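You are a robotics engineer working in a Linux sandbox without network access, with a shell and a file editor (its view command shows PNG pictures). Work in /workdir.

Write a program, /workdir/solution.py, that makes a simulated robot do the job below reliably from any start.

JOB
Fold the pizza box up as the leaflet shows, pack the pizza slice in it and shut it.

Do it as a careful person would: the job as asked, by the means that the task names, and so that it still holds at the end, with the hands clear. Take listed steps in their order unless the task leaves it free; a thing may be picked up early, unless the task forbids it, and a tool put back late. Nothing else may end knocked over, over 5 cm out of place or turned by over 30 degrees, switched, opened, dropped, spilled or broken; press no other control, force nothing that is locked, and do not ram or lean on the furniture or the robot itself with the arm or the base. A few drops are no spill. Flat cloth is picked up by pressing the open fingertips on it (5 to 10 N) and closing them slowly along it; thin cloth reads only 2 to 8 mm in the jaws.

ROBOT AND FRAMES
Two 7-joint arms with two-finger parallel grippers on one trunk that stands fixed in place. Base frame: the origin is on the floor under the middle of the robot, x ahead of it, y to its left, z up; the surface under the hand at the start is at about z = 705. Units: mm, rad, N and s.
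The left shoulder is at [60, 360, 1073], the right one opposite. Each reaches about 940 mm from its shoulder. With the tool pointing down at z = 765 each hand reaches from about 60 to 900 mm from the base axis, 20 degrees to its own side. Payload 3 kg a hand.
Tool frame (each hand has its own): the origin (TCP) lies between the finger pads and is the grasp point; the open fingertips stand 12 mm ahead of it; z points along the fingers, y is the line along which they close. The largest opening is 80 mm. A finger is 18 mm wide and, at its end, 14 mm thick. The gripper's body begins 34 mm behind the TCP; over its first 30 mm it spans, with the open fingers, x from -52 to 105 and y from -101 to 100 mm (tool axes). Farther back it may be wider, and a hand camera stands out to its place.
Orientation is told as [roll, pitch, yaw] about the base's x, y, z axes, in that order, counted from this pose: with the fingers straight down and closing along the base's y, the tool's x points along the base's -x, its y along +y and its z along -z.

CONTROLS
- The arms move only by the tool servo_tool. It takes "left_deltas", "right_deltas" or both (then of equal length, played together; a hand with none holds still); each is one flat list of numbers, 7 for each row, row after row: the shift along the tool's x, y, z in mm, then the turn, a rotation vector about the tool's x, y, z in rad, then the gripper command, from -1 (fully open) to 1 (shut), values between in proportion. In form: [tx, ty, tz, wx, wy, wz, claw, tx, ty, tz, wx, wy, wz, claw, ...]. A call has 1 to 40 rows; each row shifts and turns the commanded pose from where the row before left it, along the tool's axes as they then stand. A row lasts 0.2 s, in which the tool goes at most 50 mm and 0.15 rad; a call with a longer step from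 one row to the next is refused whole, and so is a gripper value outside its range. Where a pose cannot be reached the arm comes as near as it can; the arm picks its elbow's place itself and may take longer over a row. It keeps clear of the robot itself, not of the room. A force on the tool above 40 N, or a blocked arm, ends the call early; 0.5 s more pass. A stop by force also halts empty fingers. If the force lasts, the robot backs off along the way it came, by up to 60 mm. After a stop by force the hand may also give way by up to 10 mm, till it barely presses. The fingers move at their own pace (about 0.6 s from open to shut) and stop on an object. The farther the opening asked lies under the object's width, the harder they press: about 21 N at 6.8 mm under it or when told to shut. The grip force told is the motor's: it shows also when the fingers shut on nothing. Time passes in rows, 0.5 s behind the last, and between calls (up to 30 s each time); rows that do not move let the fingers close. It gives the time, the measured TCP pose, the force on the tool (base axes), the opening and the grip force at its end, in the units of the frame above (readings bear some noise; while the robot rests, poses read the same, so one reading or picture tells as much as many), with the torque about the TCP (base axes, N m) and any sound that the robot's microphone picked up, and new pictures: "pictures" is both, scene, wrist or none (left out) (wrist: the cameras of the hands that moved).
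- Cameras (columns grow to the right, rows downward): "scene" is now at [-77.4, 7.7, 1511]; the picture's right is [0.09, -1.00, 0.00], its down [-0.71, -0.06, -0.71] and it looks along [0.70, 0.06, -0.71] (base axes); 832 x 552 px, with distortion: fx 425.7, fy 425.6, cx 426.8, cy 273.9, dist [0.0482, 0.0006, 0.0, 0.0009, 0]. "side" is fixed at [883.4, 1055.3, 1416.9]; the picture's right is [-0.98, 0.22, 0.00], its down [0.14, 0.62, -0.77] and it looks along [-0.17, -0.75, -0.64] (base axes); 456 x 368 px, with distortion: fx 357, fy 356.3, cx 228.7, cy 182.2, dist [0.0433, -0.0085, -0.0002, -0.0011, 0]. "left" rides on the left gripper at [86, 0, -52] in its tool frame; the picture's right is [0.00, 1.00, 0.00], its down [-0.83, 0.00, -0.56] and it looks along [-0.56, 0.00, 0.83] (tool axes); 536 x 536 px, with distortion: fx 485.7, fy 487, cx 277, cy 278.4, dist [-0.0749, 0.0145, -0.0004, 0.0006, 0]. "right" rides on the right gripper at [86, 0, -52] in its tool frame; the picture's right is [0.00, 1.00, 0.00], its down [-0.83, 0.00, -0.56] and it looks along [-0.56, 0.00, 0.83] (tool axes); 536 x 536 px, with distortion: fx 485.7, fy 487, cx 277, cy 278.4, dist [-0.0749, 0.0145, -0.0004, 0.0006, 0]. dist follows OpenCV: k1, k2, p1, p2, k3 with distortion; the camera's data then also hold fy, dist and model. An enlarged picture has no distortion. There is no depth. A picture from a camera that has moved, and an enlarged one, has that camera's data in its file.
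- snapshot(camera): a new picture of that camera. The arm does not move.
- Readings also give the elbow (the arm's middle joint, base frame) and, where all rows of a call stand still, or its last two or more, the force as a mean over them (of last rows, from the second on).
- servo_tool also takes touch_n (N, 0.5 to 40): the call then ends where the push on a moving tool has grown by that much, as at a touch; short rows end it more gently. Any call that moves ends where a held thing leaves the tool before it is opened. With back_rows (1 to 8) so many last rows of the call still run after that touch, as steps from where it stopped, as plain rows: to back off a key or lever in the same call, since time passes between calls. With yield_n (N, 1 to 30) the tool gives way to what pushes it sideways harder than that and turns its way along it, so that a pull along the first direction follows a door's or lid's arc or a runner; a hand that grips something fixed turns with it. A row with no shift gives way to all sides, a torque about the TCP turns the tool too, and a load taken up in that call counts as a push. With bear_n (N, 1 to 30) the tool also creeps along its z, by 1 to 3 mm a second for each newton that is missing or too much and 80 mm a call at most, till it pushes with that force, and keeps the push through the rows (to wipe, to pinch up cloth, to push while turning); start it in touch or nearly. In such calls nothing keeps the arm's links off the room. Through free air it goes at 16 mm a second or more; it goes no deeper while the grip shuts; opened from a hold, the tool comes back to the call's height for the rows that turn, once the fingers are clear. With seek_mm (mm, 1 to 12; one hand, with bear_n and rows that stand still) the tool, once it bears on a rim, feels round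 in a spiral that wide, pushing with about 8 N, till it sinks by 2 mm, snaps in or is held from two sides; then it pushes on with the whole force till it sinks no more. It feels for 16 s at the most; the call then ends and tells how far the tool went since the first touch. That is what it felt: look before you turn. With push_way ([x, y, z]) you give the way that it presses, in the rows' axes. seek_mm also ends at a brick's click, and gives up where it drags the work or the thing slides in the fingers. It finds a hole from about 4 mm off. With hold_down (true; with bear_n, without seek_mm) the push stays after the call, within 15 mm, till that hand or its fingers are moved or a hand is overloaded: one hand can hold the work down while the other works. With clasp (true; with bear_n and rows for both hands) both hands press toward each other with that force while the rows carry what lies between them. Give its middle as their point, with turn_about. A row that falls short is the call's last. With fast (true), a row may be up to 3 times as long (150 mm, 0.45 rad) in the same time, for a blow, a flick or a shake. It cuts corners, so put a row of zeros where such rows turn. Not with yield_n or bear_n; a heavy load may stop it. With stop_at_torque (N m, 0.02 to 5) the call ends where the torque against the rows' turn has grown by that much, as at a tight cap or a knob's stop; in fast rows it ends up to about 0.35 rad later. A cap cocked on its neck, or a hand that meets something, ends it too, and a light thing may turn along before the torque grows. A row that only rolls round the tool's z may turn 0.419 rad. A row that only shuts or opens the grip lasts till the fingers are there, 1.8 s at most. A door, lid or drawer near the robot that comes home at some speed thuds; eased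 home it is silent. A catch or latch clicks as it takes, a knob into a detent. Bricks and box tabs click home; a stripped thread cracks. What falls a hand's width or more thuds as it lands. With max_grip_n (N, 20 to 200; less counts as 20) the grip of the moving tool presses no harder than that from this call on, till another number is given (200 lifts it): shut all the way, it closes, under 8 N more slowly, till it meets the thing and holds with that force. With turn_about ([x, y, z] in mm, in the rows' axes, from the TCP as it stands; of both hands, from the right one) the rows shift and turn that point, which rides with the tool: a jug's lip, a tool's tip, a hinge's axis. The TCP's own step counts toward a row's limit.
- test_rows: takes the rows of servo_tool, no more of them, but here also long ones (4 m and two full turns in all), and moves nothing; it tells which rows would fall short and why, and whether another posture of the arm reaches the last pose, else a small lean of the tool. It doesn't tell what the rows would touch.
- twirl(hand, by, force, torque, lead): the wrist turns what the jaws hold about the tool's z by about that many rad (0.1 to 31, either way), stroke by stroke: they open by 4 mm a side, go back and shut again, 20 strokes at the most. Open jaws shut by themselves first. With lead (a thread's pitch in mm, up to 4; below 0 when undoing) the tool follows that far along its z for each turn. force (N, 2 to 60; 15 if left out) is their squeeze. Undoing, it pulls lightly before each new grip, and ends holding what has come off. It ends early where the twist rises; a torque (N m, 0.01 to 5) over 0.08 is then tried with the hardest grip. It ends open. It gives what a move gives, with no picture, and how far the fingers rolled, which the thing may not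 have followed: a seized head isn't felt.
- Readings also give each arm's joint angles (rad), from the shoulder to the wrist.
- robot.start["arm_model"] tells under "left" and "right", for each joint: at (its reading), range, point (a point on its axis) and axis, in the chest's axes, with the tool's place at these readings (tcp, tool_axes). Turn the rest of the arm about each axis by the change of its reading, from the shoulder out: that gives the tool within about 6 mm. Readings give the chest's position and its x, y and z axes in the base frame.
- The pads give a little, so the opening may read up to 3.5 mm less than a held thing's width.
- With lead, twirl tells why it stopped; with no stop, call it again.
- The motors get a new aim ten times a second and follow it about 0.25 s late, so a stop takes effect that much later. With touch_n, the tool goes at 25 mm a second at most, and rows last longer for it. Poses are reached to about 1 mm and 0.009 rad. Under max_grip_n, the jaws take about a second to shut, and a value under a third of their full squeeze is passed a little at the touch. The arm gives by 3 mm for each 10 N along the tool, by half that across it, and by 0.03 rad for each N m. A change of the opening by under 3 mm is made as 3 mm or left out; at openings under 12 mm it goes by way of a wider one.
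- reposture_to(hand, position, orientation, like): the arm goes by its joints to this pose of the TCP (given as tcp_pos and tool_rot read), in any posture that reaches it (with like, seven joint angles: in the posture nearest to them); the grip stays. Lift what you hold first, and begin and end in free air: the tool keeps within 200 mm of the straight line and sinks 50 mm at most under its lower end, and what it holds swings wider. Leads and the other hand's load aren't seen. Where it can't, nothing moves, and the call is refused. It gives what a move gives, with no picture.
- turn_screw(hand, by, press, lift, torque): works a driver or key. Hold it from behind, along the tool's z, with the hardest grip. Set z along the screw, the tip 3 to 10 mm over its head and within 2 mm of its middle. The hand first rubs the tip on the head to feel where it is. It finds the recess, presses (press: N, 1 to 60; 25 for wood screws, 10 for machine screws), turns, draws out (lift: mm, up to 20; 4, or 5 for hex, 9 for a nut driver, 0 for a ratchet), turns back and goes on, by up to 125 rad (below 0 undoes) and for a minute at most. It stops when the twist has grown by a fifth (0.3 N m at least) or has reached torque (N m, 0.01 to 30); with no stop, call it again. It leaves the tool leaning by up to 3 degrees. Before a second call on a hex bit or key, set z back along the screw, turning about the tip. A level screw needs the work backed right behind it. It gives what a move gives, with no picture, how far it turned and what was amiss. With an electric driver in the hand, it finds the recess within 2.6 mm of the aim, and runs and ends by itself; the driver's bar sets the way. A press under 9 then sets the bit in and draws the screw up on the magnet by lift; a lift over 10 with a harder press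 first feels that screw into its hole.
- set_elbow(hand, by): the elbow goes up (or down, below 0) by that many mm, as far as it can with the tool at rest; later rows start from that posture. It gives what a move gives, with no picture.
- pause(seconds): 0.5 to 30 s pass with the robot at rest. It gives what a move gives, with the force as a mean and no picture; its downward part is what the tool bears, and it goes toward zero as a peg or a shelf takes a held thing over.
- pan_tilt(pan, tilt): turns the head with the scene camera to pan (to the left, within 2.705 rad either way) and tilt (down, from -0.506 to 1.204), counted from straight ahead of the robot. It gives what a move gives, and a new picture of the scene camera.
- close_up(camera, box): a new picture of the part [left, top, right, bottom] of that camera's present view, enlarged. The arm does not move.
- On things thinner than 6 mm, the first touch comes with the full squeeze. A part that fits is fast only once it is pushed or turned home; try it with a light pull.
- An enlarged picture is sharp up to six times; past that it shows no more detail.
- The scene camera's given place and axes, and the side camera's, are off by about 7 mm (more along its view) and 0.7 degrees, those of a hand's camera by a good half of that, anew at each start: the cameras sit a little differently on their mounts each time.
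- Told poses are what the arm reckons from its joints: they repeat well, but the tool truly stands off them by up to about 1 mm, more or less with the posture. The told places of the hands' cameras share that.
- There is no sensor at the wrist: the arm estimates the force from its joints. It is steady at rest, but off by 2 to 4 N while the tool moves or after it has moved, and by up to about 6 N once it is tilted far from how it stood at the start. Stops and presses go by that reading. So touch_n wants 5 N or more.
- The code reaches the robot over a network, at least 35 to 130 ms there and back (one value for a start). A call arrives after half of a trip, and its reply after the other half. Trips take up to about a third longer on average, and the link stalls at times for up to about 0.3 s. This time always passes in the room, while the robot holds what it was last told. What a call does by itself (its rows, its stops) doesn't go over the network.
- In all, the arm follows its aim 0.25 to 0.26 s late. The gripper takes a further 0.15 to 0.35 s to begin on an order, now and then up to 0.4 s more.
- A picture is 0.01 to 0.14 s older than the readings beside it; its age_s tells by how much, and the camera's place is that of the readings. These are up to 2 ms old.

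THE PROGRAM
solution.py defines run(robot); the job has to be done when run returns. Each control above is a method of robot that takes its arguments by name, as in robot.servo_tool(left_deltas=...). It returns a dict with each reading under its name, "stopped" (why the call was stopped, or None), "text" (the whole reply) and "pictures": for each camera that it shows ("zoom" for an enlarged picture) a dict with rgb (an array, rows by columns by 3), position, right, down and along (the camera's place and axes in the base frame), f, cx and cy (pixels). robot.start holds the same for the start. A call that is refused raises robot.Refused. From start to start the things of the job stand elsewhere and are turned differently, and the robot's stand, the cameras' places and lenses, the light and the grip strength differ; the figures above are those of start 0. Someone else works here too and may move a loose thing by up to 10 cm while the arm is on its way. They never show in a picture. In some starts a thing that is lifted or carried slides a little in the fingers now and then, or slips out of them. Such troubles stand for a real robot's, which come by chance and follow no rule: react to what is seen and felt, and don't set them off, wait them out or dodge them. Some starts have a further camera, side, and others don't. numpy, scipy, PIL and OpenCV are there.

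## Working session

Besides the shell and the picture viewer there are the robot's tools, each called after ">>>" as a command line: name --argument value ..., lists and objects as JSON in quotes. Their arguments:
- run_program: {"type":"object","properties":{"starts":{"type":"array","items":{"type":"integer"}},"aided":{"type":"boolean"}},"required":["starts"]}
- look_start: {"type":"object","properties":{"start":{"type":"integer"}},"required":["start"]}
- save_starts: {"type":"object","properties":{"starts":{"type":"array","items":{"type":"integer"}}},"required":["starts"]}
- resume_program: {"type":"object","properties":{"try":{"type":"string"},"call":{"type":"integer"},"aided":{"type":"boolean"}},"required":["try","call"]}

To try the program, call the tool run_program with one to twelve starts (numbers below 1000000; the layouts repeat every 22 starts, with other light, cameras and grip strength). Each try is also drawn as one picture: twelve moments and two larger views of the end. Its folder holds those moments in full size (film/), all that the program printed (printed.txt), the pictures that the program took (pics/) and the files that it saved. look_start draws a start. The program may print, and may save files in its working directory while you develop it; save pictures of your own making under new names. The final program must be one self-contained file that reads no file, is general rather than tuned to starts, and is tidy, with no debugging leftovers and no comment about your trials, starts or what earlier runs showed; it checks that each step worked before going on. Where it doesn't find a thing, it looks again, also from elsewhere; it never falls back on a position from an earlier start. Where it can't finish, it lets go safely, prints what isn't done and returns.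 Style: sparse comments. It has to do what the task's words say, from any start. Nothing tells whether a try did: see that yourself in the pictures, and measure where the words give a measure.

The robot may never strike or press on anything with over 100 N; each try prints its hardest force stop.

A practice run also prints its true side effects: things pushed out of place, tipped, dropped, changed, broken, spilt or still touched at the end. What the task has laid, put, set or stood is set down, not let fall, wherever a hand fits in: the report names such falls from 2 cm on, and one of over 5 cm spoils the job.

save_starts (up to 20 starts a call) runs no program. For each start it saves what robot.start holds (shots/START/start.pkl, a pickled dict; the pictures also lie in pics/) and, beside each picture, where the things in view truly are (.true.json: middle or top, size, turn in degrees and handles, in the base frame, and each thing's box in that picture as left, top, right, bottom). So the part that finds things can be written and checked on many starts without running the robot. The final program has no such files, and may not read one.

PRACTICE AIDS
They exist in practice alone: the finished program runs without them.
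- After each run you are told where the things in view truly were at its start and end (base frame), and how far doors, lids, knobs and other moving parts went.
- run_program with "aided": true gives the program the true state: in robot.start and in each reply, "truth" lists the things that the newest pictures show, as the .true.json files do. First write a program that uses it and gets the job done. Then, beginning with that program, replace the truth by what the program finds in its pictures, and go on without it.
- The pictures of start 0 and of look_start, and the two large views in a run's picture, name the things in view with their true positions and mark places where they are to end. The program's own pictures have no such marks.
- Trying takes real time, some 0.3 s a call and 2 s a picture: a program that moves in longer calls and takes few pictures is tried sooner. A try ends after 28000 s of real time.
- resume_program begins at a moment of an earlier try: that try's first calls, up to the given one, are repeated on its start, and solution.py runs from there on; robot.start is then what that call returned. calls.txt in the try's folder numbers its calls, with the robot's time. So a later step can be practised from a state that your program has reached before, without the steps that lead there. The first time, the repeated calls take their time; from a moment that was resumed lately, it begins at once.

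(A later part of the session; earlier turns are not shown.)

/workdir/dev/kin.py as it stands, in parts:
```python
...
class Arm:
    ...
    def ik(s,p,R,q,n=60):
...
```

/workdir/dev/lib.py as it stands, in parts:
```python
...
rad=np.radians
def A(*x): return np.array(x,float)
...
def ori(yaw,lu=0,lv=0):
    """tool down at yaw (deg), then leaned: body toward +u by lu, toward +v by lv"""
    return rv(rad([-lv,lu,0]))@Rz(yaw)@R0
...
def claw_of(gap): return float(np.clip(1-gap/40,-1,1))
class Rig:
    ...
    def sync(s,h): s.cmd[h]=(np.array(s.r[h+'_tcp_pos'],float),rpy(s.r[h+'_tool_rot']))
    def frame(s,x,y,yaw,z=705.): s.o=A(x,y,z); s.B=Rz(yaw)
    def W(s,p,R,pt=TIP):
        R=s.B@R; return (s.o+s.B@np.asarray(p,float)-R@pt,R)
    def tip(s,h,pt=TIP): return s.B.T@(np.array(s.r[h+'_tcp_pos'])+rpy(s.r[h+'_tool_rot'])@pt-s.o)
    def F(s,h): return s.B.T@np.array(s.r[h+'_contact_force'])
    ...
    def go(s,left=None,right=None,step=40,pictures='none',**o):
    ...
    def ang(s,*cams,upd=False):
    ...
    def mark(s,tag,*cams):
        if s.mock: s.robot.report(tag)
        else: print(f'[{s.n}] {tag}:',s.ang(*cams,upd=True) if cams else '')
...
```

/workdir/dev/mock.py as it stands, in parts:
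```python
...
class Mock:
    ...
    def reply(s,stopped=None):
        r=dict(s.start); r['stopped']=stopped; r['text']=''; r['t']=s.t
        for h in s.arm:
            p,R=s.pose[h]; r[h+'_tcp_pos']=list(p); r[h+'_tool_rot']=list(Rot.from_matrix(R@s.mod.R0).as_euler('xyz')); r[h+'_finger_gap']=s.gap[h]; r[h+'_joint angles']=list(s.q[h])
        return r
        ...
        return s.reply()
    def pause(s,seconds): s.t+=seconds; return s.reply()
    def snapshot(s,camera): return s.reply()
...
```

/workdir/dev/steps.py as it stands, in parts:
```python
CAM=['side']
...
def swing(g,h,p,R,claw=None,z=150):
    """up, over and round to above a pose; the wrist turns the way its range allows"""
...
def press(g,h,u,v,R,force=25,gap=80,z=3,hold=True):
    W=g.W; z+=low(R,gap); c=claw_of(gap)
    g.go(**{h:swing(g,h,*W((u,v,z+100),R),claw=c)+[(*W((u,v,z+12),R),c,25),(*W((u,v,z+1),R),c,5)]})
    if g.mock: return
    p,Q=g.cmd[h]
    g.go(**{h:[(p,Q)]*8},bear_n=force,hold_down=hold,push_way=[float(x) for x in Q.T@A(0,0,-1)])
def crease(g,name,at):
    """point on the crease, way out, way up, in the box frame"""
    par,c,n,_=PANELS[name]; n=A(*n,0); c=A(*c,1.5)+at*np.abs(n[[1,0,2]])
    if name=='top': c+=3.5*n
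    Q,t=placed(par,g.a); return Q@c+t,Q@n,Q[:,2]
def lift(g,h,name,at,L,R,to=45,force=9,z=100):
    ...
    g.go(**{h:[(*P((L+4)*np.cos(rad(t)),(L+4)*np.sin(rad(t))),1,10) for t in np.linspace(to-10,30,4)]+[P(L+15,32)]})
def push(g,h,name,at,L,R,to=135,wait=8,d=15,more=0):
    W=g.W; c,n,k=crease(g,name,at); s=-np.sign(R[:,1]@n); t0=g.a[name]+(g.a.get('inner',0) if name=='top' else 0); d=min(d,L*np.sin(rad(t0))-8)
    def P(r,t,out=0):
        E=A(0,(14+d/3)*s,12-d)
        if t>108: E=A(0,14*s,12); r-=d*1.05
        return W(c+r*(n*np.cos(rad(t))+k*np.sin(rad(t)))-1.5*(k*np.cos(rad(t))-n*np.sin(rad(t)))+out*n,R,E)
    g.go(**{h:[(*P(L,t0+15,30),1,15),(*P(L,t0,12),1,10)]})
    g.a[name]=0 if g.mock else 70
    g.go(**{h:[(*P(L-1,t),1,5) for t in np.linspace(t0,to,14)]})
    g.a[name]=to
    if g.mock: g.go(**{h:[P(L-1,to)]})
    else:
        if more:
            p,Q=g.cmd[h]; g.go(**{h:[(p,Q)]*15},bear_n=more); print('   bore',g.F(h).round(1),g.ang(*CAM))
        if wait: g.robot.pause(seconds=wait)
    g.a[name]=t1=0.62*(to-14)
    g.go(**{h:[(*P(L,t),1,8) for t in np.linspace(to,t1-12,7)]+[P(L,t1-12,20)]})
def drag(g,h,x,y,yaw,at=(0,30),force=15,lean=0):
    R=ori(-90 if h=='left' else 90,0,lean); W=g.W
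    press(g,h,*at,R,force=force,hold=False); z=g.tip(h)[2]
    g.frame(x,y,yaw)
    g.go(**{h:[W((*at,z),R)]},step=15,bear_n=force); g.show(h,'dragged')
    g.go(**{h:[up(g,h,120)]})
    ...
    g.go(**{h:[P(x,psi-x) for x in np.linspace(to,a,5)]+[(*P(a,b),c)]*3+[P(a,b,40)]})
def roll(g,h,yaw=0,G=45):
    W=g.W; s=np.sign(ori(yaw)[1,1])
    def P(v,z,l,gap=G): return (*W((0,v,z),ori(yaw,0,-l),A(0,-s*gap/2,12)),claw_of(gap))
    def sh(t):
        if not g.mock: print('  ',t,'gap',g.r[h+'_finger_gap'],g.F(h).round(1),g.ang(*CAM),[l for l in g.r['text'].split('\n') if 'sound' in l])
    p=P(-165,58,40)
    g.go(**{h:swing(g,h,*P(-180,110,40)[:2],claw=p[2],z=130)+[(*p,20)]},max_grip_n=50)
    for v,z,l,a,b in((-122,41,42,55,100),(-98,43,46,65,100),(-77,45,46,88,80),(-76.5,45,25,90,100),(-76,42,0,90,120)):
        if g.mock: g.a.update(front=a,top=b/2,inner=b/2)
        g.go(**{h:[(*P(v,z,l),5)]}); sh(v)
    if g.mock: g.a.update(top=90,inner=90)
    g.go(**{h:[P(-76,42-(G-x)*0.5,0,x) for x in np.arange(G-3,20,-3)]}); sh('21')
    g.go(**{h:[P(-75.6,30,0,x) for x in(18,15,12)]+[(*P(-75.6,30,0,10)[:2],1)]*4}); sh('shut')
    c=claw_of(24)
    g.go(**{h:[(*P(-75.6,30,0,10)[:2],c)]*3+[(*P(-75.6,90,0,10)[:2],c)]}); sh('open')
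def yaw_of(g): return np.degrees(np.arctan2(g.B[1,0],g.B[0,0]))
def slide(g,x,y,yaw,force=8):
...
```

>>> run_program --starts '[0]' --aided true

```text
start 0: the program ran to its end; ended at 369 s after 172 calls; force stops 0; side effects: slice box lid is still touched; picture: runs/031_start0/film.png
truly, at the start (base frame, mm): pizza box middle [685.0, 222.0, 706.0], turned 1.0 degrees; pizza slice middle [682.0, -125.0, 726.0], turned -88.0 degrees; pizza box inside top [685.0, 224.0, 708.0], turned 1.0 degrees; pizza box left back ear middle [578.0, 321.0, 706.0], turned to 0.0 degrees (shut 90.0, open 0.0); pizza box left lid wing middle [588.0, 426.0, 706.0], turned to 0.0 degrees (shut 90.0, open 0.0); pizza box left side middle [579.0, 221.0, 706.0], turned to -0.0 degrees (shut 90.0, open 0.0); pizza box back wall middle [684.0, 326.0, 706.0], turned to -0.0 degrees (shut 90.0, open 0.0); pizza box lid middle [682.0, 424.0, 706.0], turned to 0.0 degrees (shut 90.0, open 0.0); pizza box left front ear middle [581.0, 120.0, 706.0], turned to -0.0 degrees (shut 90.0, open 0.0); pizza box lid flap middle [681.0, 518.0, 706.0], turned to 0.0 degrees (shut 90.0, open 0.0); pizza plate middle [687.0, -125.0, 714.0], turned -88.0 degrees; pizza box right back ear middle [790.0, 324.0, 706.0], turned to 0.0 degrees (shut 90.0, open 0.0); pizza box front wall middle [687.0, 118.0, 706.0], turned to -0.0 degrees (shut 90.0, open 0.0); pizza box right lid wing middle [776.0, 429.0, 706.0], turned to 0.0 degrees (shut 90.0, open 0.0); pizza box inner wall middle [688.0, 53.0, 706.0], turned to -0.0 degrees (shut 90.0, open 0.0); pizza box right side middle [791.0, 224.0, 706.0], turned to -0.0 degrees (shut 90.0, open 0.0)
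truly, at the end (base frame, mm): pizza box middle [571.0, 188.0, 707.0], turned 0.0 degrees; pizza slice middle [682.0, -125.0, 726.0], turned -88.0 degrees; pizza box inside top [571.0, 190.0, 708.0], turned 0.0 degrees; pizza box lid middle [572.0, 391.0, 706.0], turned to 0.0 degrees (shut 90.0, open 0.0); pizza box back wall middle [572.0, 292.0, 706.0], turned to -0.0 degrees (shut 90.0, open 0.0); pizza box inner wall middle [571.0, 88.0, 786.0], turned to 2.9 degrees (shut 90.0, open 0.0); pizza box wall top middle [571.0, 78.0, 755.0], turned to 54.4 degrees (shut 90.0, open 0.0); pizza box left back ear middle [523.0, 264.0, 737.0], turned to 81.2 degrees (shut 90.0, open 0.0); pizza box right back ear middle [621.0, 264.0, 738.0], turned to 81.0 degrees (shut 90.0, open 0.0); pizza box left lid wing middle [478.0, 395.0, 707.0], turned to 0.1 degrees (shut 90.0, open 0.0); pizza box right lid wing middle [667.0, 394.0, 707.0], turned to 0.1 degrees (shut 90.0, open 0.0); pizza box front wall middle [571.0, 95.0, 729.0], turned to 50.5 degrees (shut 90.0, open 0.0); pizza box right front ear middle [620.0, 116.0, 738.0], turned to 86.2 degrees (shut 90.0, open 0.0); pizza box left front ear middle [522.0, 116.0, 737.0], turned to 85.8 degrees (shut 90.0, open 0.0); pizza box lid flap middle [573.0, 484.0, 707.0], turned to 0.1 degrees (shut 90.0, open 0.0); pizza box right side middle [650.0, 188.0, 736.0], turned to 86.1 degrees (shut 90.0, open 0.0)
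truly, parts that move: pizza box left back ear turns from 90 (shut) to 0 (open) degrees: 0 at the start, -27.8 to 137.7 on the way, 81.2 at the end; pizza box left lid wing turns from 90 (shut) to 0 (open) degrees: 0 at the start, 0 to 0.1 on the way, 0.1 at the end; pizza box left side turns from 90 (shut) to 0 (open) degrees: -0 at the start, -1.9 to 148.4 on the way, 87.1 at the end; pizza box back wall turns from 90 (shut) to 0 (open) degrees: -0 at the start, -0.8 to 4.7 on the way, -0 at the end; pizza box lid turns from 90 (shut) to 0 (open) degrees: 0 at the start, -0.2 to 1.5 on the way, 0 at the end; pizza box left front ear turns from 90 (shut) to 0 (open) degrees: -0 at the start, -27.8 to 144.8 on the way, 85.8 at the end; pizza box lid flap turns from 90 (shut) to 0 (open) degrees: 0 at the start, 0 to 0.1 on the way, 0.1 at the end; pizza box right back ear turns from 90 (shut) to 0 (open) degrees: 0 at the start, -25.2 to 137.5 on the way, 81 at the end
[11] slide:  @606,211,-19
[24] slide:  @569,185,-2
[37] slide:  @567,186,-1
[43] hold:  @567,186,-1
   edge 13.5 F [-9.9  7.2  0.6] tip [-126.4  -32.3   -1. ]
[60] lift: near=31 @579,184,-3
   bore [ 4.3  0.9 21.4] near=146 near_back=-20 near_front=-20 @579,184,-3
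[68] push: near=88 near_back=-12 near_front=-12 @579,184,-3
   edge 12.0 F [11.7  4.7 -0.1] tip [129.1 -32.3   1.7]
[85] lift: far=30 @571,185,-1
   bore [-2.9  1.4 22.9] far=144 far_back=-16 far_front=-15 @572,185,-1
[93] push: far=87 far_back=-10 far_front=-10 @569,186,-1
   gap 2.9 [ 1.  -0.9  0.4]
[105] far_back: far_back=81 @569,186,-1
   gap 2.5 [ 0.1 -1.5 -0.7]
[112] near_back: near_back=81 @568,186,0
[117] hold:  @568,186,0
   gap 2.7 [-0.9 -2.3 -0.5]
[125] near_front: near_front=86 @569,187,0
   gap 2.9 [-2.2 -1.1 -0.9]
[132] far_front: far_front=86 @569,187,0
   edge 4.5 F [-4.8 -9.9  4.1] tip [  -0.  -196.    -0.3]
[148] lift: inner=5 top=24 @570,188,0
[153] push: top=73 @570,188,0
   gap 2.9 [-1.  -0.9 -1. ]
[162] carry: front=50 inner=3 top=54 @571,188,0
```

```bash
cd /workdir
tail -4 runs/031_start0/calls.txt
cat > dev/e10.py <<'E'
def run(robot):
    g=Rig(robot); CAM[:]=['side','scene']; h='right'; g.mark('x',*CAM); W=g.W; yaw=0; G=45; s=1
    def P(v,z,l,gap=G): return (*W((0,v,z),ori(yaw,0,-l),A(0,-s*gap/2,12)),claw_of(gap))
    def sh(t): print('  ',t,'gap',g.r[h+'_finger_gap'],g.tip(h,A(0,-g.r[h+'_finger_gap']/2,12)).round(1),g.F(h).round(1),g.ang('side'))
    def bear(f,way=None,n=12):
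        p,R=g.cmd[h]; o=dict(push_way=[float(x) for x in R.T@g.B@way]) if way is not None else {}
        g.go(right=[(p,R)]*n,bear_n=f,**o); sh(f'bear {f}')
    p=P(-165,58,40)
    g.go(**{h:swing(g,h,*P(-180,110,40)[:2],claw=p[2],z=130)+[(*p,20)]},max_grip_n=200)
    g.go(right=[(*P(v,z,l),5) for v,z,l in((-122,41,42),(-98,43,46),(-77,45,46))]); sh('46')
    g.go(right=[(*P(v,z,l),5) for v,z,l in((-76.5,52,20),(-76.5,55,0))]); sh('0')
    bear(10); bear(15); z=g.tip(h)[2]; robot.snapshot(camera='right')
    for a,b in((42,33),(30,21),(18,12)):
        g.go(right=[P(-76,z,0,x) for x in np.arange(a,b-1,-3) for _ in(0,1)]); sh(b)
    g.go(right=[(*P(-76,z,0,10)[:2],1)]*4); sh('shut'); robot.snapshot(camera='right')
    g.go(right=[(*P(-76,z,0,10)[:2],claw_of(30))]*4); sh('open')
E
dev/mk steps e10
```

```text
169 365.7 s pause
170 368.7 s servo_tool
171 368.7 s snapshot
172 368.8 s snapshot
```

>>> resume_program --try "031_start0" --call 170 --aided true

```text
start 0: the program ran to its end; ended at 397 s after 24 calls; force stops 0; side effects: slice box inner is still touched; slice box lid is still touched; picture: runs/032_start0/film.png
truly, at the start (base frame, mm): pizza box middle [685.0, 222.0, 706.0], turned 1.0 degrees; pizza slice middle [682.0, -125.0, 726.0], turned -88.0 degrees; pizza box inside top [685.0, 224.0, 708.0], turned 1.0 degrees; pizza box left back ear middle [578.0, 321.0, 706.0], turned to 0.0 degrees (shut 90.0, open 0.0); pizza box left lid wing middle [588.0, 426.0, 706.0], turned to 0.0 degrees (shut 90.0, open 0.0); pizza box left side middle [579.0, 221.0, 706.0], turned to -0.0 degrees (shut 90.0, open 0.0); pizza box back wall middle [684.0, 326.0, 706.0], turned to -0.0 degrees (shut 90.0, open 0.0); pizza box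 lid middle [682.0, 424.0, 706.0], turned to 0.0 degrees (shut 90.0, open 0.0); pizza box left front ear middle [581.0, 120.0, 706.0], turned to -0.0 degrees (shut 90.0, open 0.0); pizza box lid flap middle [681.0, 518.0, 706.0], turned to 0.0 degrees (shut 90.0, open 0.0); pizza plate middle [687.0, -125.0, 714.0], turned -88.0 degrees; pizza box right back ear middle [790.0, 324.0, 706.0], turned to 0.0 degrees (shut 90.0, open 0.0); pizza box front wall middle [687.0, 118.0, 706.0], turned to -0.0 degrees (shut 90.0, open 0.0); pizza box right lid wing middle [776.0, 429.0, 706.0], turned to 0.0 degrees (shut 90.0, open 0.0); pizza box inner wall middle [688.0, 53.0, 706.0], turned to -0.0 degrees (shut 90.0, open 0.0); pizza box right side middle [791.0, 224.0, 706.0], turned to -0.0 degrees (shut 90.0, open 0.0)
truly, at the end (base frame, mm): pizza box middle [571.0, 188.0, 707.0], turned 0.0 degrees; pizza slice middle [682.0, -125.0, 726.0], turned -88.0 degrees; pizza box inside top [571.0, 190.0, 708.0], turned 0.0 degrees; pizza box inner wall middle [571.0, 131.0, 738.0], turned to 62.4 degrees (shut 90.0, open 0.0); pizza box front wall middle [571.0, 114.0, 736.0], turned to 89.0 degrees (shut 90.0, open 0.0); pizza box wall top middle [571.0, 116.0, 765.0], turned to 96.3 degrees (shut 90.0, open 0.0); pizza box lid middle [572.0, 391.0, 706.0], turned to 0.7 degrees (shut 90.0, open 0.0); pizza box right front ear middle [618.0, 117.0, 736.0], turned to 89.6 degrees (shut 90.0, open 0.0); pizza box left front ear middle [524.0, 117.0, 736.0], turned to 89.6 degrees (shut 90.0, open 0.0); pizza box back wall middle [572.0, 292.0, 707.0], turned to -0.9 degrees (shut 90.0, open 0.0); pizza box left back ear middle [524.0, 264.0, 737.0], turned to 81.2 degrees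 (shut 90.0, open 0.0); pizza box right back ear middle [619.0, 263.0, 737.0], turned to 81.0 degrees (shut 90.0, open 0.0); pizza box right side middle [648.0, 188.0, 737.0], turned to 90.2 degrees (shut 90.0, open 0.0); pizza box left side middle [495.0, 189.0, 737.0], turned to 90.2 degrees (shut 90.0, open 0.0); pizza box left lid wing middle [478.0, 394.0, 707.0], turned to 0.1 degrees (shut 90.0, open 0.0); pizza box right lid wing middle [667.0, 393.0, 707.0], turned to 0.1 degrees (shut 90.0, open 0.0)
truly, parts that move: pizza box left back ear turns from 90 (shut) to 0 (open) degrees: 0 at the start, -27.8 to 137.7 on the way, 81.2 at the end; pizza box left lid wing turns from 90 (shut) to 0 (open) degrees: 0 at the start, 0 to 0.1 on the way, 0.1 at the end; pizza box left side turns from 90 (shut) to 0 (open) degrees: -0 at the start, -1.9 to 148.4 on the way, 90.2 at the end; pizza box back wall turns from 90 (shut) to 0 (open) degrees: -0 at the start, -2.6 to 4.7 on the way, -0.9 at the end; pizza box lid turns from 90 (shut) to 0 (open) degrees: 0 at the start, -0.2 to 1.8 on the way, 0.7 at the end; pizza box left front ear turns from 90 (shut) to 0 (open) degrees: -0 at the start, -27.8 to 144.8 on the way, 89.6 at the end; pizza box lid flap turns from 90 (shut) to 0 (open) degrees: 0 at the start, 0 to 0.1 on the way, 0.1 at the end; pizza box right back ear turns from 90 (shut) to 0 (open) degrees: 0 at the start, -25.2 to 137.5 on the way, 81 at the end
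[0] x: far=86 far_back=81 far_front=86 front=50 inner=3 near=87 near_back=81 near_front=86 top=54 @571,188,0
   46 gap 45.1 [ -0.3 -78.5  45. ] [ 0.3 -4.6  0.2] far_front=89 front=86 inner=4 near_front=89 top=64 @571,188,0
   0 gap 44.9 [ -0.5 -76.   56. ] [-0.4 -1.3  3.1] far=89 far_front=96 front=90 inner=12 near=89 near_front=95 top=88 @571,188,0
   bear 10 gap 44.9 [ -0.2 -76.3  34.7] [-0.3  0.1  3.6] far_front=92 inner=28 near_front=91 top=98 @571,188,0
   bear 15 gap 45.1 [  0.4 -76.3  14.9] [-7.9 -4.6 17.5] inner=45 @571,188,0
   33 gap 34.0 [ -0.  -75.4  15.1] [-3.3  0.6 12.1] far_front=90 inner=54 @571,189,0
   21 gap 25.2 [  0.2 -76.2  15. ] [-3.5  0.9 13.3] back=-2 inner=65 top=96 @571,188,0
   12 gap 24.4 [  0.3 -76.2  14.9] [-1.   9.6 10.7] inner=67 lid=2 top=94 @571,188,0 tilt1
   shut gap 24.1 [  0.3 -76.4  15. ] [-0.4 11.4 10.7]  @571,188,0 tilt1
   open gap 30.2 [ -0.  -79.5  15.4] [-1.3  0.5 -0.4] inner=62 top=96 @571,188,0
```

```bash
cd /workdir; tail -26 runs/032_start0/calls.txt | tr '\n' ';'
cat > dev/e13.py <<'E'
def run(robot):
    g=Rig(robot); CAM[:]=['side','scene']; h='right'; g.mark('x',*CAM); W=g.W; yaw=0; G=45; s=1
    def P(v,z,l,gap=G): return (*W((0,v,z),ori(yaw,0,-l),A(0,-s*gap/2,12)),claw_of(gap))
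    def sh(t): print('  ',t,'gap',g.r[h+'_finger_gap'],g.tip(h,A(0,-g.r[h+'_finger_gap']/2,12)).round(1),g.F(h).round(1),g.ang('side'))
    def bear(f,n=12):
        p,R=g.cmd[h]; g.go(right=[(p,R)]*n,bear_n=f); sh(f'bear {f}')
    g.go(right=[P(-76,23,0,45)]); g.sync(h); sh('up'); z=22
    for a,b in((42,21),(18,12)):
        g.go(right=[P(-76,z,0,x) for x in np.arange(a,b-1,-3) for _ in(0,1)]); sh(b)
    g.go(right=[(*P(-76,z,0,10)[:2],1)]*4); sh('shut')
    bear(15); bear(25); robot.snapshot(camera='right')
    p,R=g.cmd[h]; g.go(right=[(p,R,claw_of(24))]*4); sh('open'); g.go(right=[(p+70*Z,R)]); sh('away');  robot.snapshot(camera='right')
E
dev/mk steps e13
```

```text
169 365.7 s pause;170 368.7 s servo_tool;171 368.7 s snapshot;172 368.8 s snapshot;173 371.5 s servo_tool;174 372.9 s servo_tool;175 377.4 s servo_tool;176 377.5 s snapshot;177 379.5 s servo_tool;178 379.7 s snapshot;179 382.6 s servo_tool;180 382.7 s snapshot;181 385.7 s servo_tool;182 385.7 s snapshot;183 385.8 s snapshot;184 388.4 s servo_tool;185 388.5 s snapshot;186 391.2 s servo_tool;187 391.2 s snapshot;188 393.0 s servo_tool;189 393.0 s snapshot;190 394.4 s servo_tool;191 394.5 s snapshot;192 394.5 s snapshot;193 396.9 s servo_tool;194 397.0 s snapshot;
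```

>>> resume_program --try "032_start0" --call 181 --aided true

```text
start 0: the program ran to its end; ended at 406 s after 20 calls; force stops 0; side effects: slice box lid is still touched; picture: runs/033_start0/film.png
truly, at the start (base frame, mm): pizza box middle [685.0, 222.0, 706.0], turned 1.0 degrees; pizza slice middle [682.0, -125.0, 726.0], turned -88.0 degrees; pizza box inside top [685.0, 224.0, 708.0], turned 1.0 degrees; pizza box left back ear middle [578.0, 321.0, 706.0], turned to 0.0 degrees (shut 90.0, open 0.0); pizza box left lid wing middle [588.0, 426.0, 706.0], turned to 0.0 degrees (shut 90.0, open 0.0); pizza box left side middle [579.0, 221.0, 706.0], turned to -0.0 degrees (shut 90.0, open 0.0); pizza box back wall middle [684.0, 326.0, 706.0], turned to -0.0 degrees (shut 90.0, open 0.0); pizza box lid middle [682.0, 424.0, 706.0], turned to 0.0 degrees (shut 90.0, open 0.0); pizza box left front ear middle [581.0, 120.0, 706.0], turned to -0.0 degrees (shut 90.0, open 0.0); pizza box lid flap middle [681.0, 518.0, 706.0], turned to 0.0 degrees (shut 90.0, open 0.0); pizza plate middle [687.0, -125.0, 714.0], turned -88.0 degrees; pizza box right back ear middle [790.0, 324.0, 706.0], turned to 0.0 degrees (shut 90.0, open 0.0); pizza box front wall middle [687.0, 118.0, 706.0], turned to -0.0 degrees (shut 90.0, open 0.0); pizza box right lid wing middle [776.0, 429.0, 706.0], turned to 0.0 degrees (shut 90.0, open 0.0); pizza box inner wall middle [688.0, 53.0, 706.0], turned to -0.0 degrees (shut 90.0, open 0.0); pizza box right side middle [791.0, 224.0, 706.0], turned to -0.0 degrees (shut 90.0, open 0.0)
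truly, at the end (base frame, mm): pizza box middle [571.0, 188.0, 707.0], turned -1.0 degrees; pizza slice middle [682.0, -125.0, 726.0], turned -88.0 degrees; pizza box inside top [571.0, 189.0, 708.0], turned -1.0 degrees; pizza box inner wall middle [570.0, 107.0, 769.0], turned to 46.8 degrees (shut 90.0, open 0.0); pizza box lid middle [573.0, 390.0, 706.0], turned to 0.1 degrees (shut 90.0, open 0.0); pizza box wall top middle [570.0, 78.0, 756.0], turned to 60.8 degrees (shut 90.0, open 0.0); pizza box back wall middle [572.0, 291.0, 707.0], turned to -0.1 degrees (shut 90.0, open 0.0); pizza box front wall middle [570.0, 95.0, 730.0], turned to 51.9 degrees (shut 90.0, open 0.0); pizza box right front ear middle [619.0, 114.0, 737.0], turned to 86.2 degrees (shut 90.0, open 0.0); pizza box left front ear middle [522.0, 115.0, 737.0], turned to 86.0 degrees (shut 90.0, open 0.0); pizza box left back ear middle [523.0, 263.0, 737.0], turned to 81.2 degrees (shut 90.0, open 0.0); pizza box right back ear middle [620.0, 262.0, 737.0], turned to 81.0 degrees (shut 90.0, open 0.0); pizza box left lid wing middle [478.0, 394.0, 707.0], turned to 0.1 degrees (shut 90.0, open 0.0); pizza box right lid wing middle [667.0, 392.0, 707.0], turned to 0.1 degrees (shut 90.0, open 0.0); pizza box right side middle [649.0, 187.0, 736.0], turned to 87.4 degrees (shut 90.0, open 0.0); pizza box left side middle [493.0, 188.0, 736.0], turned to 88.3 degrees (shut 90.0, open 0.0)
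truly, parts that move: pizza box left back ear turns from 90 (shut) to 0 (open) degrees: 0 at the start, 0 to 81.2 on the way, 81.2 at the end; pizza box left lid wing turns from 90 (shut) to 0 (open) degrees: 0 at the start, 0 to 0.1 on the way, 0.1 at the end; pizza box left side turns from 90 (shut) to 0 (open) degrees: -0 at the start, -0 to 90.3 on the way, 88.3 at the end; pizza box back wall turns from 90 (shut) to 0 (open) degrees: -0 at the start, -0.1 to 0.2 on the way, -0.1 at the end; pizza box lid turns from 90 (shut) to 0 (open) degrees: 0 at the start, 0 to 0.1 on the way, 0.1 at the end; pizza box left front ear turns from 90 (shut) to 0 (open) degrees: -0 at the start, -0 to 94.7 on the way, 86 at the end; pizza box lid flap turns from 90 (shut) to 0 (open) degrees: 0 at the start, 0 to 0.1 on the way, 0.1 at the end; pizza box right back ear turns from 90 (shut) to 0 (open) degrees: 0 at the start, 0 to 81 on the way, 81 at the end
[0] x: far=91 far_back=81 far_front=91 front=90 inner=45 near=90 near_back=81 near_front=90 top=97 @571,188,0
   up gap 45.1 [ -0.  -75.6  16.3] [-1.   2.3  0.5] inner=43 @571,188,0
   21 gap 22.7 [ -0.7 -76.1  22. ] [ 0.6  5.4 -1.4] far_front=90 inner=64 @571,188,0
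   12 gap 20.2 [ -1.2 -76.3  22.6] [-2.   8.6 -0.6] inner=74 top=90 @571,188,0
   shut gap 19.5 [ -1.7 -76.8  22.7] [-1.8  8.7  0.3] front=89 inner=77 top=88 @571,188,-1
   bear 15 gap 19.3 [ -1.7 -76.8  22.2] [-6.9  3.4 15. ]  @571,188,-1
   bear 25 gap 19.3 [ -1.3 -76.9  21.7] [-9.4 -0.7 23.5] inner=80 top=86 @571,188,-1
   open gap 24.4 [ -0.6 -79.5  21.8] [-2.3  2.7 -0.6] far=89 inner=76 @571,188,-1
   away gap 23.9 [ -0.2 -82.1  79.1] [-0.5 -0.1 -0.6] far=87 far_front=86 front=52 inner=47 near=88 near_front=86 top=61 @571,188,-1
```

```bash
cd /workdir
cat > dev/e13.py <<'E'
def run(robot):
    g=Rig(robot); CAM[:]=['side','scene']; h='right'; g.mark('x',*CAM); W=g.W; yaw=0; G=45; s=1
    def P(v,z,l,gap=G): return (*W((0,v,z),ori(yaw,0,-l),A(0,-s*gap/2,12)),claw_of(gap))
    def sh(t): print('  ',t,'gap',g.r[h+'_finger_gap'],g.tip(h,A(0,-g.r[h+'_finger_gap']/2,12)).round(1),g.F(h).round(1),g.ang('side'))
    def bear(f,n=12):
        p,R=g.cmd[h]; g.go(right=[(p,R)]*n,bear_n=f); sh(f'bear {f}')
    g.go(right=[P(-76,26,0,45)]); g.sync(h); z=21
    g.go(right=[P(-76,z,0,x) for x in np.arange(42,17,-3)]+[(*P(-76,z,0,20)[:2],1)]*4); sh('shut')
    for k in range(3):
        G=g.r[h+'_finger_gap']
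        g.go(right=[(*P(-76,z,l,G-2)[:2],1) for l in(2,4,6,8,10,12,12)]); sh('rock')
        G=g.r[h+'_finger_gap']
        g.go(right=[(*P(-76,z,l,G-2)[:2],1 if k else claw_of(G+1)) for l in(12,12,12,9,6,3,0,0)]+[(*P(-76,z,0,G-2)[:2],1)]*4); sh('back')
    robot.snapshot(camera='right')
    for k in range(3):
        G=g.r[h+'_finger_gap']
        g.go(right=[P(-76,z,0,G+3)]*4+[(*P(-76,z,0,G-2)[:2],1)]*5); sh('pump')
E
dev/mk steps e13
```

```text
(no output)
```

>>> resume_program --try "032_start0" --call 181 --aided true

```text
start 0: the program ran to its end; ended at 414 s after 24 calls; force stops 0; side effects: slice box front is still touched; slice box inner is still touched; slice box lid is still touched; picture: runs/034_start0/film.png
truly, at the start (base frame, mm): pizza box middle [685.0, 222.0, 706.0], turned 1.0 degrees; pizza slice middle [682.0, -125.0, 726.0], turned -88.0 degrees; pizza box inside top [685.0, 224.0, 708.0], turned 1.0 degrees; pizza box left back ear middle [578.0, 321.0, 706.0], turned to 0.0 degrees (shut 90.0, open 0.0); pizza box left lid wing middle [588.0, 426.0, 706.0], turned to 0.0 degrees (shut 90.0, open 0.0); pizza box left side middle [579.0, 221.0, 706.0], turned to -0.0 degrees (shut 90.0, open 0.0); pizza box back wall middle [684.0, 326.0, 706.0], turned to -0.0 degrees (shut 90.0, open 0.0); pizza box lid middle [682.0, 424.0, 706.0], turned to 0.0 degrees (shut 90.0, open 0.0); pizza box left front ear middle [581.0, 120.0, 706.0], turned to -0.0 degrees (shut 90.0, open 0.0); pizza box lid flap middle [681.0, 518.0, 706.0], turned to 0.0 degrees (shut 90.0, open 0.0); pizza plate middle [687.0, -125.0, 714.0], turned -88.0 degrees; pizza box right back ear middle [790.0, 324.0, 706.0], turned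 to 0.0 degrees (shut 90.0, open 0.0); pizza box front wall middle [687.0, 118.0, 706.0], turned to -0.0 degrees (shut 90.0, open 0.0); pizza box right lid wing middle [776.0, 429.0, 706.0], turned to 0.0 degrees (shut 90.0, open 0.0); pizza box inner wall middle [688.0, 53.0, 706.0], turned to -0.0 degrees (shut 90.0, open 0.0); pizza box right side middle [791.0, 224.0, 706.0], turned to -0.0 degrees (shut 90.0, open 0.0)
truly, at the end (base frame, mm): pizza box middle [571.0, 188.0, 707.0], turned 0.0 degrees; pizza slice middle [682.0, -125.0, 726.0], turned -88.0 degrees; pizza box inside top [571.0, 190.0, 708.0], turned 0.0 degrees; pizza box inner wall middle [571.0, 120.0, 737.0], turned to 97.8 degrees (shut 90.0, open 0.0); pizza box front wall middle [570.0, 114.0, 736.0], turned to 89.6 degrees (shut 90.0, open 0.0); pizza box wall top middle [571.0, 117.0, 766.0], turned to 82.6 degrees (shut 90.0, open 0.0); pizza box lid middle [573.0, 390.0, 706.0], turned to 0.1 degrees (shut 90.0, open 0.0); pizza box right front ear middle [618.0, 117.0, 737.0], turned to 89.6 degrees (shut 90.0, open 0.0); pizza box left front ear middle [523.0, 118.0, 737.0], turned to 89.6 degrees (shut 90.0, open 0.0); pizza box back wall middle [572.0, 292.0, 707.0], turned to -0.2 degrees (shut 90.0, open 0.0); pizza box left back ear middle [524.0, 264.0, 737.0], turned to 81.2 degrees (shut 90.0, open 0.0); pizza box right back ear middle [620.0, 263.0, 737.0], turned to 81.0 degrees (shut 90.0, open 0.0); pizza box right side middle [648.0, 188.0, 736.0], turned to 88.9 degrees (shut 90.0, open 0.0); pizza box left lid wing middle [478.0, 395.0, 707.0], turned to 0.1 degrees (shut 90.0, open 0.0); pizza box left side middle [494.0, 189.0, 736.0], turned to 88.9 degrees (shut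 90.0, open 0.0); pizza box right lid wing middle [667.0, 393.0, 707.0], turned to 0.1 degrees (shut 90.0, open 0.0)
truly, parts that move: pizza box left back ear turns from 90 (shut) to 0 (open) degrees: 0 at the start, 0 to 81.2 on the way, 81.2 at the end; pizza box left lid wing turns from 90 (shut) to 0 (open) degrees: 0 at the start, 0 to 0.1 on the way, 0.1 at the end; pizza box left side turns from 90 (shut) to 0 (open) degrees: -0 at the start, -0 to 90.3 on the way, 88.9 at the end; pizza box back wall turns from 90 (shut) to 0 (open) degrees: -0 at the start, -6.6 to 0.4 on the way, -0.2 at the end; pizza box lid turns from 90 (shut) to 0 (open) degrees: 0 at the start, 0 to 4.7 on the way, 0.1 at the end; pizza box left front ear turns from 90 (shut) to 0 (open) degrees: -0 at the start, -0 to 90.1 on the way, 89.6 at the end; pizza box lid flap turns from 90 (shut) to 0 (open) degrees: 0 at the start, 0 to 0 on the way, 0 at the end; pizza box right back ear turns from 90 (shut) to 0 (open) degrees: 0 at the start, 0 to 81 on the way, 81 at the end
[0] x: far=91 far_back=81 far_front=91 front=90 inner=45 near=90 near_back=81 near_front=90 top=97 @571,188,0
   shut gap 22.1 [ -0.1 -75.6  22. ] [ 0.1  4.7 -0.3] far_front=90 inner=66 top=95 @571,188,0
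   rock gap 18.7 [ -0.5 -76.   20.9] [-1.6 -0.3 -0.6] back=-2 front=89 inner=79 top=86 @571,188,0
   back gap 19.9 [  0.1 -76.3  23.5] [-3.2  1.8  3.6] back=-0 inner=74 top=89 @571,188,0
   rock gap 15.1 [  0.2 -76.   22.9] [-0.6 -2.   3.3] back=-5 inner=95 lid=4 top=76 @571,188,0 tilt1
   back gap 14.9 [  0.4 -75.8  23.9] [-3.1 -0.2  7.2] back=-0 lid=0 @571,188,0
   rock gap 14.3 [  0.5 -76.   22.2] [-0.   2.6  2.3] back=-7 inner=102 lid=5 top=72 @571,188,0 tilt2
   back gap 9.4 [  0.6 -76.   22.9] [-4.  -2.7  5.4] back=-0 far=89 inner=105 lid=0 near=89 top=75 @571,188,0
  ! 408.6 heard: click, click
   pump gap 9.4 [  0.9 -76.2  22.2] [1.3 3.5 1.5] inner=100 top=81 @571,188,0
   pump gap 9.4 [ -0.6 -76.   20.6] [-2.1  2.2 -0.4]  @571,188,0
   pump gap 9.4 [  0.1 -76.2  20.8] [ 0.5  1.9 -0.3] inner=98 top=83 @571,188,0
```

```bash
cd /workdir
python3 - <<'E'
s=open('/workdir/dev/steps.py').read()
a=s.index('def roll'); b=s.index('def yaw_of')
s=s[:a]+'''def wall(g,v,z,l,gap):
    return g.W((0,v,z),ori(0,0,-l),A(0,-gap/2,12))
def bear(g,h,f,n=12,**o):
    g.go(**{h:[g.cmd[h]]*n},bear_n=f,**o)
def roll(g,h):
    P=lambda v,z,l,gap=45:(*wall(g,v,z,l,gap),claw_of(gap))
    def sh(t):
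        if not g.mock: print('  ',t,'gap',g.r[h+'_finger_gap'],g.tip(h)[2].round(1),g.F(h).round(1),g.ang(*CAM[:1]))
    p=P(-165,58,40)
    g.go(**{h:swing(g,h,*P(-180,110,40)[:2],claw=p[2],z=130)+[(*p,20)]},max_grip_n=200)
    for v,z,l,a,b in((-122,41,42,55,100),(-98,43,46,65,100),(-77,45,46,88,80),(-76.5,52,20,90,100),(-76.5,55,0,90,120)):
        if g.mock: g.a.update(front=a,top=b/2,inner=b/2)
        g.go(**{h:[(*P(v,z,l),5)]})
    g.a.update(front=90,top=90,inner=90)
    if g.mock: g.go(**{h:[P(-76,21,0)]}); return
    sh('0'); bear(g,h,10); sh(10); bear(g,h,15); sh(15)
    g.go(**{h:[(g.cmd[h][0]+9*Z,g.cmd[h][1])]}); g.sync(h); g.dirty.discard(h)
    g.go(**{h:[P(-76,22,0,x) for x in np.arange(42,17,-3)]+[(*wall(g,-76,22,0,20),1)]*4}); sh('shut')
    for k in range(6):
        G=g.r[h+'_finger_gap']
        if G<10.5: break
        g.go(**{h:[(*wall(g,-76,22,l,max(G-2-abs(i)/3,9.4)),1) for i,l in enumerate((2,4,6,8,10,12,12,12,9,6,3,0,0,0))]}); sh('rock')
def seat(g,h):
    g.go(**{h:[(*wall(g,-77,22,0,13),claw_of(13))]*5}); bear(g,h,22)
    print('   seated',g.tip(h).round(1),g.F(h).round(1),g.ang(*CAM[:1]))
    g.go(**{h:[(g.cmd[h][0]+12*Z,g.cmd[h][1],claw_of(24),4)]}); g.sync(h); g.dirty.discard(h)
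def shift(g,h,x,y,yaw):
    W=g.W; P=lambda z=0:W((0,-70.6,26+z),ori(0))
    g.go(**{h:[P(),(*P(),1)]+[P()]*3},max_grip_n=200)
    if not g.mock: print('   gap',g.r[h+'_finger_gap'])
    g.frame(x,y,yaw); c=claw_of(24)
    g.go(**{h:[(*P(0.5),1,12),P()]+[(*P(),c)]*4+[P(70)]})
'''+s[b:]
a=s.index('def push'); b=s.index('def drag')
s=s[:a]+'''def push(g,h,name,at,L,R,to=135,wait=8,d=15,more=0):
    W=g.W; c,n,k=crease(g,name,at); t0=g.a[name]+(g.a.get('inner',0) if name=='top' else 0); d=min(d,L*np.sin(rad(t0))-8)
    e=-np.round(R.T@n); wide=abs(e[1])
    def P(r,t,out=0):
        E=e*(14+d/3 if wide else 9.5)+A(0,0,12-d)
        if t>108: E=e*(14 if wide else 6)+A(0,0,12); r-=d*1.05
        return W(c+r*(n*np.cos(rad(t))+k*np.sin(rad(t)))-1.5*(k*np.cos(rad(t))-n*np.sin(rad(t)))+out*n,R,E)
    p=P(L,t0+15,30)
    if Rot.from_matrix(g.cmd[h][1].T@p[1]).magnitude()>0.5: swing(g,h,*p,z=90)
    g.go(**{h:[(*p,1,15),(*P(L,t0,12),1,10)]})
    g.a[name]=0 if g.mock else 70
    g.go(**{h:[(*P(L-1,t),1,5) for t in np.linspace(t0,to,16)]})
    g.a[name]=to
    if g.mock: g.go(**{h:[P(L-1,to)]})
    else:
        if more: bear(g,h,more,15)
        print('   pushed',g.tip(h).round(1),g.F(h).round(1),g.ang(*CAM))
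        if wait: g.robot.pause(seconds=wait)
    g.a[name]=t1=0.6*(to+(12 if more else 0))
    g.go(**{h:[(*P(L,t),1,8) for t in np.linspace(to,t1-15,7)]+[P(L,t1-15,20)]})
'''+s[b:]
open('/workdir/dev/steps.py','w').write(s)
E
cat > dev/e14.py <<'E'
def run(robot):
    g=Rig(robot); CAM[:]=['side','scene']
    if g.mock:
        g.frame(571,188,0); g.a.update(near=89,far=89,near_front=90,near_back=81,far_front=90,far_back=81,front=90,top=90,inner=90)
        press(g,'left',0,155,ori(-90,0,20),22); g.go(right=swing(g,'right',*wall(g,-76,22,0,10))+[wall(g,-76,22,0,10)])
    g.mark('x',*CAM)
    if not g.mock: seat(g,'right')
    g.dirty.add('left'); swing(g,'left',*g.W((-50,250,150),ori(-90))); g.mark('seat',*CAM)
    shift(g,'right',571,80,0); g.mark('shift',*CAM)
    press(g,'right',0,152,ori(90,0,-25),24,gap=44); g.mark('hold',*CAM)
    for name,k in(('near_wing',1),('far_wing',-1)):
        lift(g,'left',name,23,48,ori(-90,5*k,2),to=65); g.mark('lift',*CAM)
        if g.a[name]<15: return
        push(g,'left',name,23,48,ori(-90,0,2),160,8,d=12); g.mark('push',*CAM)
    name='flap'
    lift(g,'left',name,0,49.5,ori(0,0,-5),to=65); g.mark('lift',*CAM)
    if g.a[name]<15: return
    push(g,'left',name,0,49.5,ori(-90,0,5),160,6,d=12,more=12); g.mark('push',*CAM)
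E
dev/mk steps e14; python3 dev/mock.py 0; tail -12 runs/034_start0/calls.txt | tr '\n' ';'
```

```text
x              arms=35(rhand-8) lbox=18(cam/lid) ltab=21 rbox=6(body/front)
seat           rbox=6(body/front)
shift          rbox=10(body/front)
hold           rbox=8(cam/base) rtab=11
lift           arms=19(rhand-15) lbox=16(body/near_wing) llim=17(q4) rbox=8(cam/base) rtab=11
push           **arms=5(8-8) lbox=10(body/near_wing) llim=16(q4) rbox=8(cam/base) rtab=11
lift           **arms=-28(8-15) lbox=16(body/far_wing) llim=18(q4) rbox=8(cam/base) rtab=11
push           **arms=-11(8-15) lbox=10(body/far_wing) rbox=8(cam/base) rtab=11
lift           arms=23(lbody) lbox=16(body/flap) rbox=8(cam/base) rtab=11
push           **arms=6(15-15) lbox=8(body/flap) rbox=8(cam/base) rtab=11
t 108.0
194 400.2 s snapshot;195 402.1 s servo_tool;196 402.2 s snapshot;197 405.7 s servo_tool;198 405.7 s snapshot;199 405.8 s snapshot;200 408.6 s servo_tool;201 408.6 s snapshot;202 411.0 s servo_tool;203 411.1 s snapshot;204 413.5 s servo_tool;205 413.5 s snapshot;
```

```bash
cd /workdir; python3 - <<'E'
s=open('dev/e14.py').read()
s=s.replace("    if g.mock:\n","    yc,ll,at=robot.args if g.mock and robot.args else (15,8,32)\n    if g.mock:\n",1).replace("571,80,0)","575,80,yc)").replace("name,23,48,ori(-90,5*k,2)","name,at,48,ori(-90,5*k,ll)").replace("name,23,48,ori(-90,0,2)","name,at,48,ori(-90,0,ll)").replace("ori(-90,0,5),160","ori(-90,0,10),160")
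open('dev/e14.py','w').write(s)
E
dev/mk steps e14; for a in "0 8 32" "15 2 32" "15 8 32"; do echo $a; python3 dev/mock.py 0 $a | cut -c1-70 | sed -n 4,10p; done
```

```text
0 8 32
hold           rbox=8(cam/base) rtab=11
lift           arms=21(8-8) lbox=16(body/near_wing) llim=18(q4) rbox=8
push           **arms=14(8-8) lbox=9(body/near_wing) llim=18(q4) rbox=
lift           **arms=-14(8-15) lbox=16(body/far_wing) llim=20(q4) rbo
push           **arms=4(8-15) lbox=9(body/far_wing) rbox=8(cam/base) r
lift           arms=23(lbody) lbox=16(body/flap) rbox=8(cam/base) rtab
push           arms=19(15-15) lbox=7(body/flap) rbox=8(cam/base) rtab=
15 2 32
hold           rbox=8(cam/base) rtab=11
lift           arms=27(rhand-15) lbox=16(body/near_wing) llim=9(q4) rb
push           **arms=-1(8-8) lbox=10(body/near_wing) llim=10(q4) rbox
lift           **arms=-20(8-15) lbox=16(body/far_wing) llim=10(q4) rbo
push           **arms=-6(8-15) lbox=10(body/far_wing) rbox=8(cam/base)
lift           arms=23(lbody) lbox=16(body/flap) rbox=8(cam/base) rtab
push           arms=18(8-8) lbox=7(body/flap) llim=24(q4) rbox=8(cam/b
15 8 32
hold           rbox=8(cam/base) rtab=11
lift           **arms=-15(8-8) lbox=16(body/near_wing) llim=9(q4) rbox
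push           **arms=-25(8-8) lbox=9(body/near_wing) **lhop=-16 llim=
lift           **arms=-13(8-15) lbox=16(body/far_wing) llim=12(q4) rbo
push           **arms=4(8-15) lbox=9(body/far_wing) rbox=8(cam/base) r
lift           arms=23(lbody) lbox=16(body/flap) rbox=8(cam/base) rtab
push           arms=19(8-8) lbox=7(body/flap) llim=24(q4) rbox=8(cam/b
```

```bash
cd /workdir; cat >> dev/steps.py <<'E'
def elbow(g,h,q1):
    """same tool pose with the upper arm turned outward by q1"""
    q=np.array(g.r[h+'_joint angles']); d=-rad(q1)-q[0]; q+=d*A(1,0,-1,0,0.8,0,0.5)
    g.r=g.robot.reposture_to(hand=h,position=g.r[h+'_tcp_pos'],orientation=g.r[h+'_tool_rot'],like=[float(x) for x in q]); g.sync(h)
    print('   elbow',np.round(g.r[h+'_joint angles'],2),g.r[h+'_elbow'] if not g.mock else '')
E
python3 - <<'E'
s=open('dev/mock.py').read()
s=s.replace("    def pause(s,seconds)","""    def reposture_to(s,hand,position,orientation,like):
        s.q[hand]=s.arm[hand].ik(*s.pose[hand],like,200)[0]; return s.reply()
    def pause(s,seconds)""")
open('dev/mock.py','w').write(s)
s=open('dev/e14.py').read()
s=s.replace("yc,ll,at=robot.args if g.mock and robot.args else (15,8,32)","yc,ll,at,q1=robot.args if g.mock and robot.args else (0,5,32,40)").replace("    shift(g,","    elbow(g,'left',q1)\n    shift(g,")
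s=s.replace("g.mark('push',*CAM)","g.mark('push',*CAM); print(np.round(g.r['left_joint angles'],2))")
open('dev/e14.py','w').write(s)
E
dev/mk steps e14; for a in "0 5 32 25" "0 5 32 45" "10 5 32 45"; do echo $a; python3 dev/mock.py 0 $a | cut -c1-70 | sed -n 3,16p; done
```

```text
0 5 32 25
   elbow [-0.44  0.15  0.27  2.51 -0.08  0.49 -1.68] 
shift          rbox=10(body/front)
hold           rbox=8(cam/base) rtab=11
lift           arms=34(lbody) lbox=16(body/near_wing) llim=17(q4) rbox
push           arms=17(15-15) lbox=9(body/near_wing) llim=16(q4) rbox=
[-0.21  0.4   0.25  2.67 -0.1   0.08 -1.45]
lift           **arms=-4(8-15) lbox=16(body/far_wing) llim=18(q4) rbox
push           **arms=5(8-15) lbox=9(body/far_wing) rbox=8(cam/base) r
[-0.18  0.78  0.24  1.84 -0.16  0.55 -1.44]
lift           arms=23(lbody) lbox=16(body/flap) rbox=8(cam/base) rtab
push           arms=19(15-15) lbox=7(body/flap) rbox=8(cam/base) rtab=
[-0.48  0.58  0.36  2.28 -0.07  0.34 -1.67]
t 108.0
0 5 32 45
   elbow [-0.79  0.17  0.6   2.51 -0.21  0.5  -1.59] 
shift          rbox=10(body/front)
hold           rbox=8(cam/base) rtab=11
lift           arms=34(lbody) lbox=16(body/near_wing) llim=17(q4) rbox
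push           arms=17(15-15) lbox=9(body/near_wing) llim=17(q4) rbox=
[-0.38  0.42  0.33  2.65 -0.48  0.1  -1.16]
lift           **arms=11(8-15) lbox=16(body/far_wing) llim=19(q4) rbox
push           **arms=15(8-15) lbox=9(body/far_wing) rbox=8(cam/base) 
[-0.37  0.83  0.43  1.82 -0.42  0.58 -1.28]
lift           arms=23(lbody) lbox=16(body/flap) rbox=8(cam/base) rtab
push           arms=19(15-15) lbox=7(body/flap) rbox=8(cam/base) rtab=
[-0.69  0.64  0.53  2.27 -0.39  0.37 -1.44]
t 108.0
10 5 32 45
   elbow [-0.79  0.17  0.6   2.51 -0.21  0.5  -1.59] 
shift          rbox=10(body/front)
hold           rbox=8(cam/base) rtab=11
lift           arms=34(lbody) lbox=16(body/near_wing) llim=10(q4) rbox
push           arms=17(15-15) lbox=9(body/near_wing) llim=11(q4) rbox=
[-0.18  0.37  0.22  2.77 -0.39 -0.01 -0.98]
lift           arms=20(lhand-15) lbox=16(body/far_wing) llim=12(q4) rb
push           arms=17(15-15) lbox=9(body/far_wing) rbox=8(cam/base) r
[-0.39  0.73  0.39  2.01 -0.39  0.46 -1.13]
lift           arms=23(lbody) lbox=16(body/flap) rbox=8(cam/base) rtab
push           arms=19(15-15) lbox=7(body/flap) rbox=8(cam/base) rtab=
[-0.69  0.55  0.5   2.47 -0.38  0.21 -1.28]
t 108.19999999999999
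```

```bash
cd /workdir; sed -i 's/else (0,5,32,40)/else (5,5,32,55)/' dev/e14.py; dev/mk steps e14
```

```text
(no output)
```

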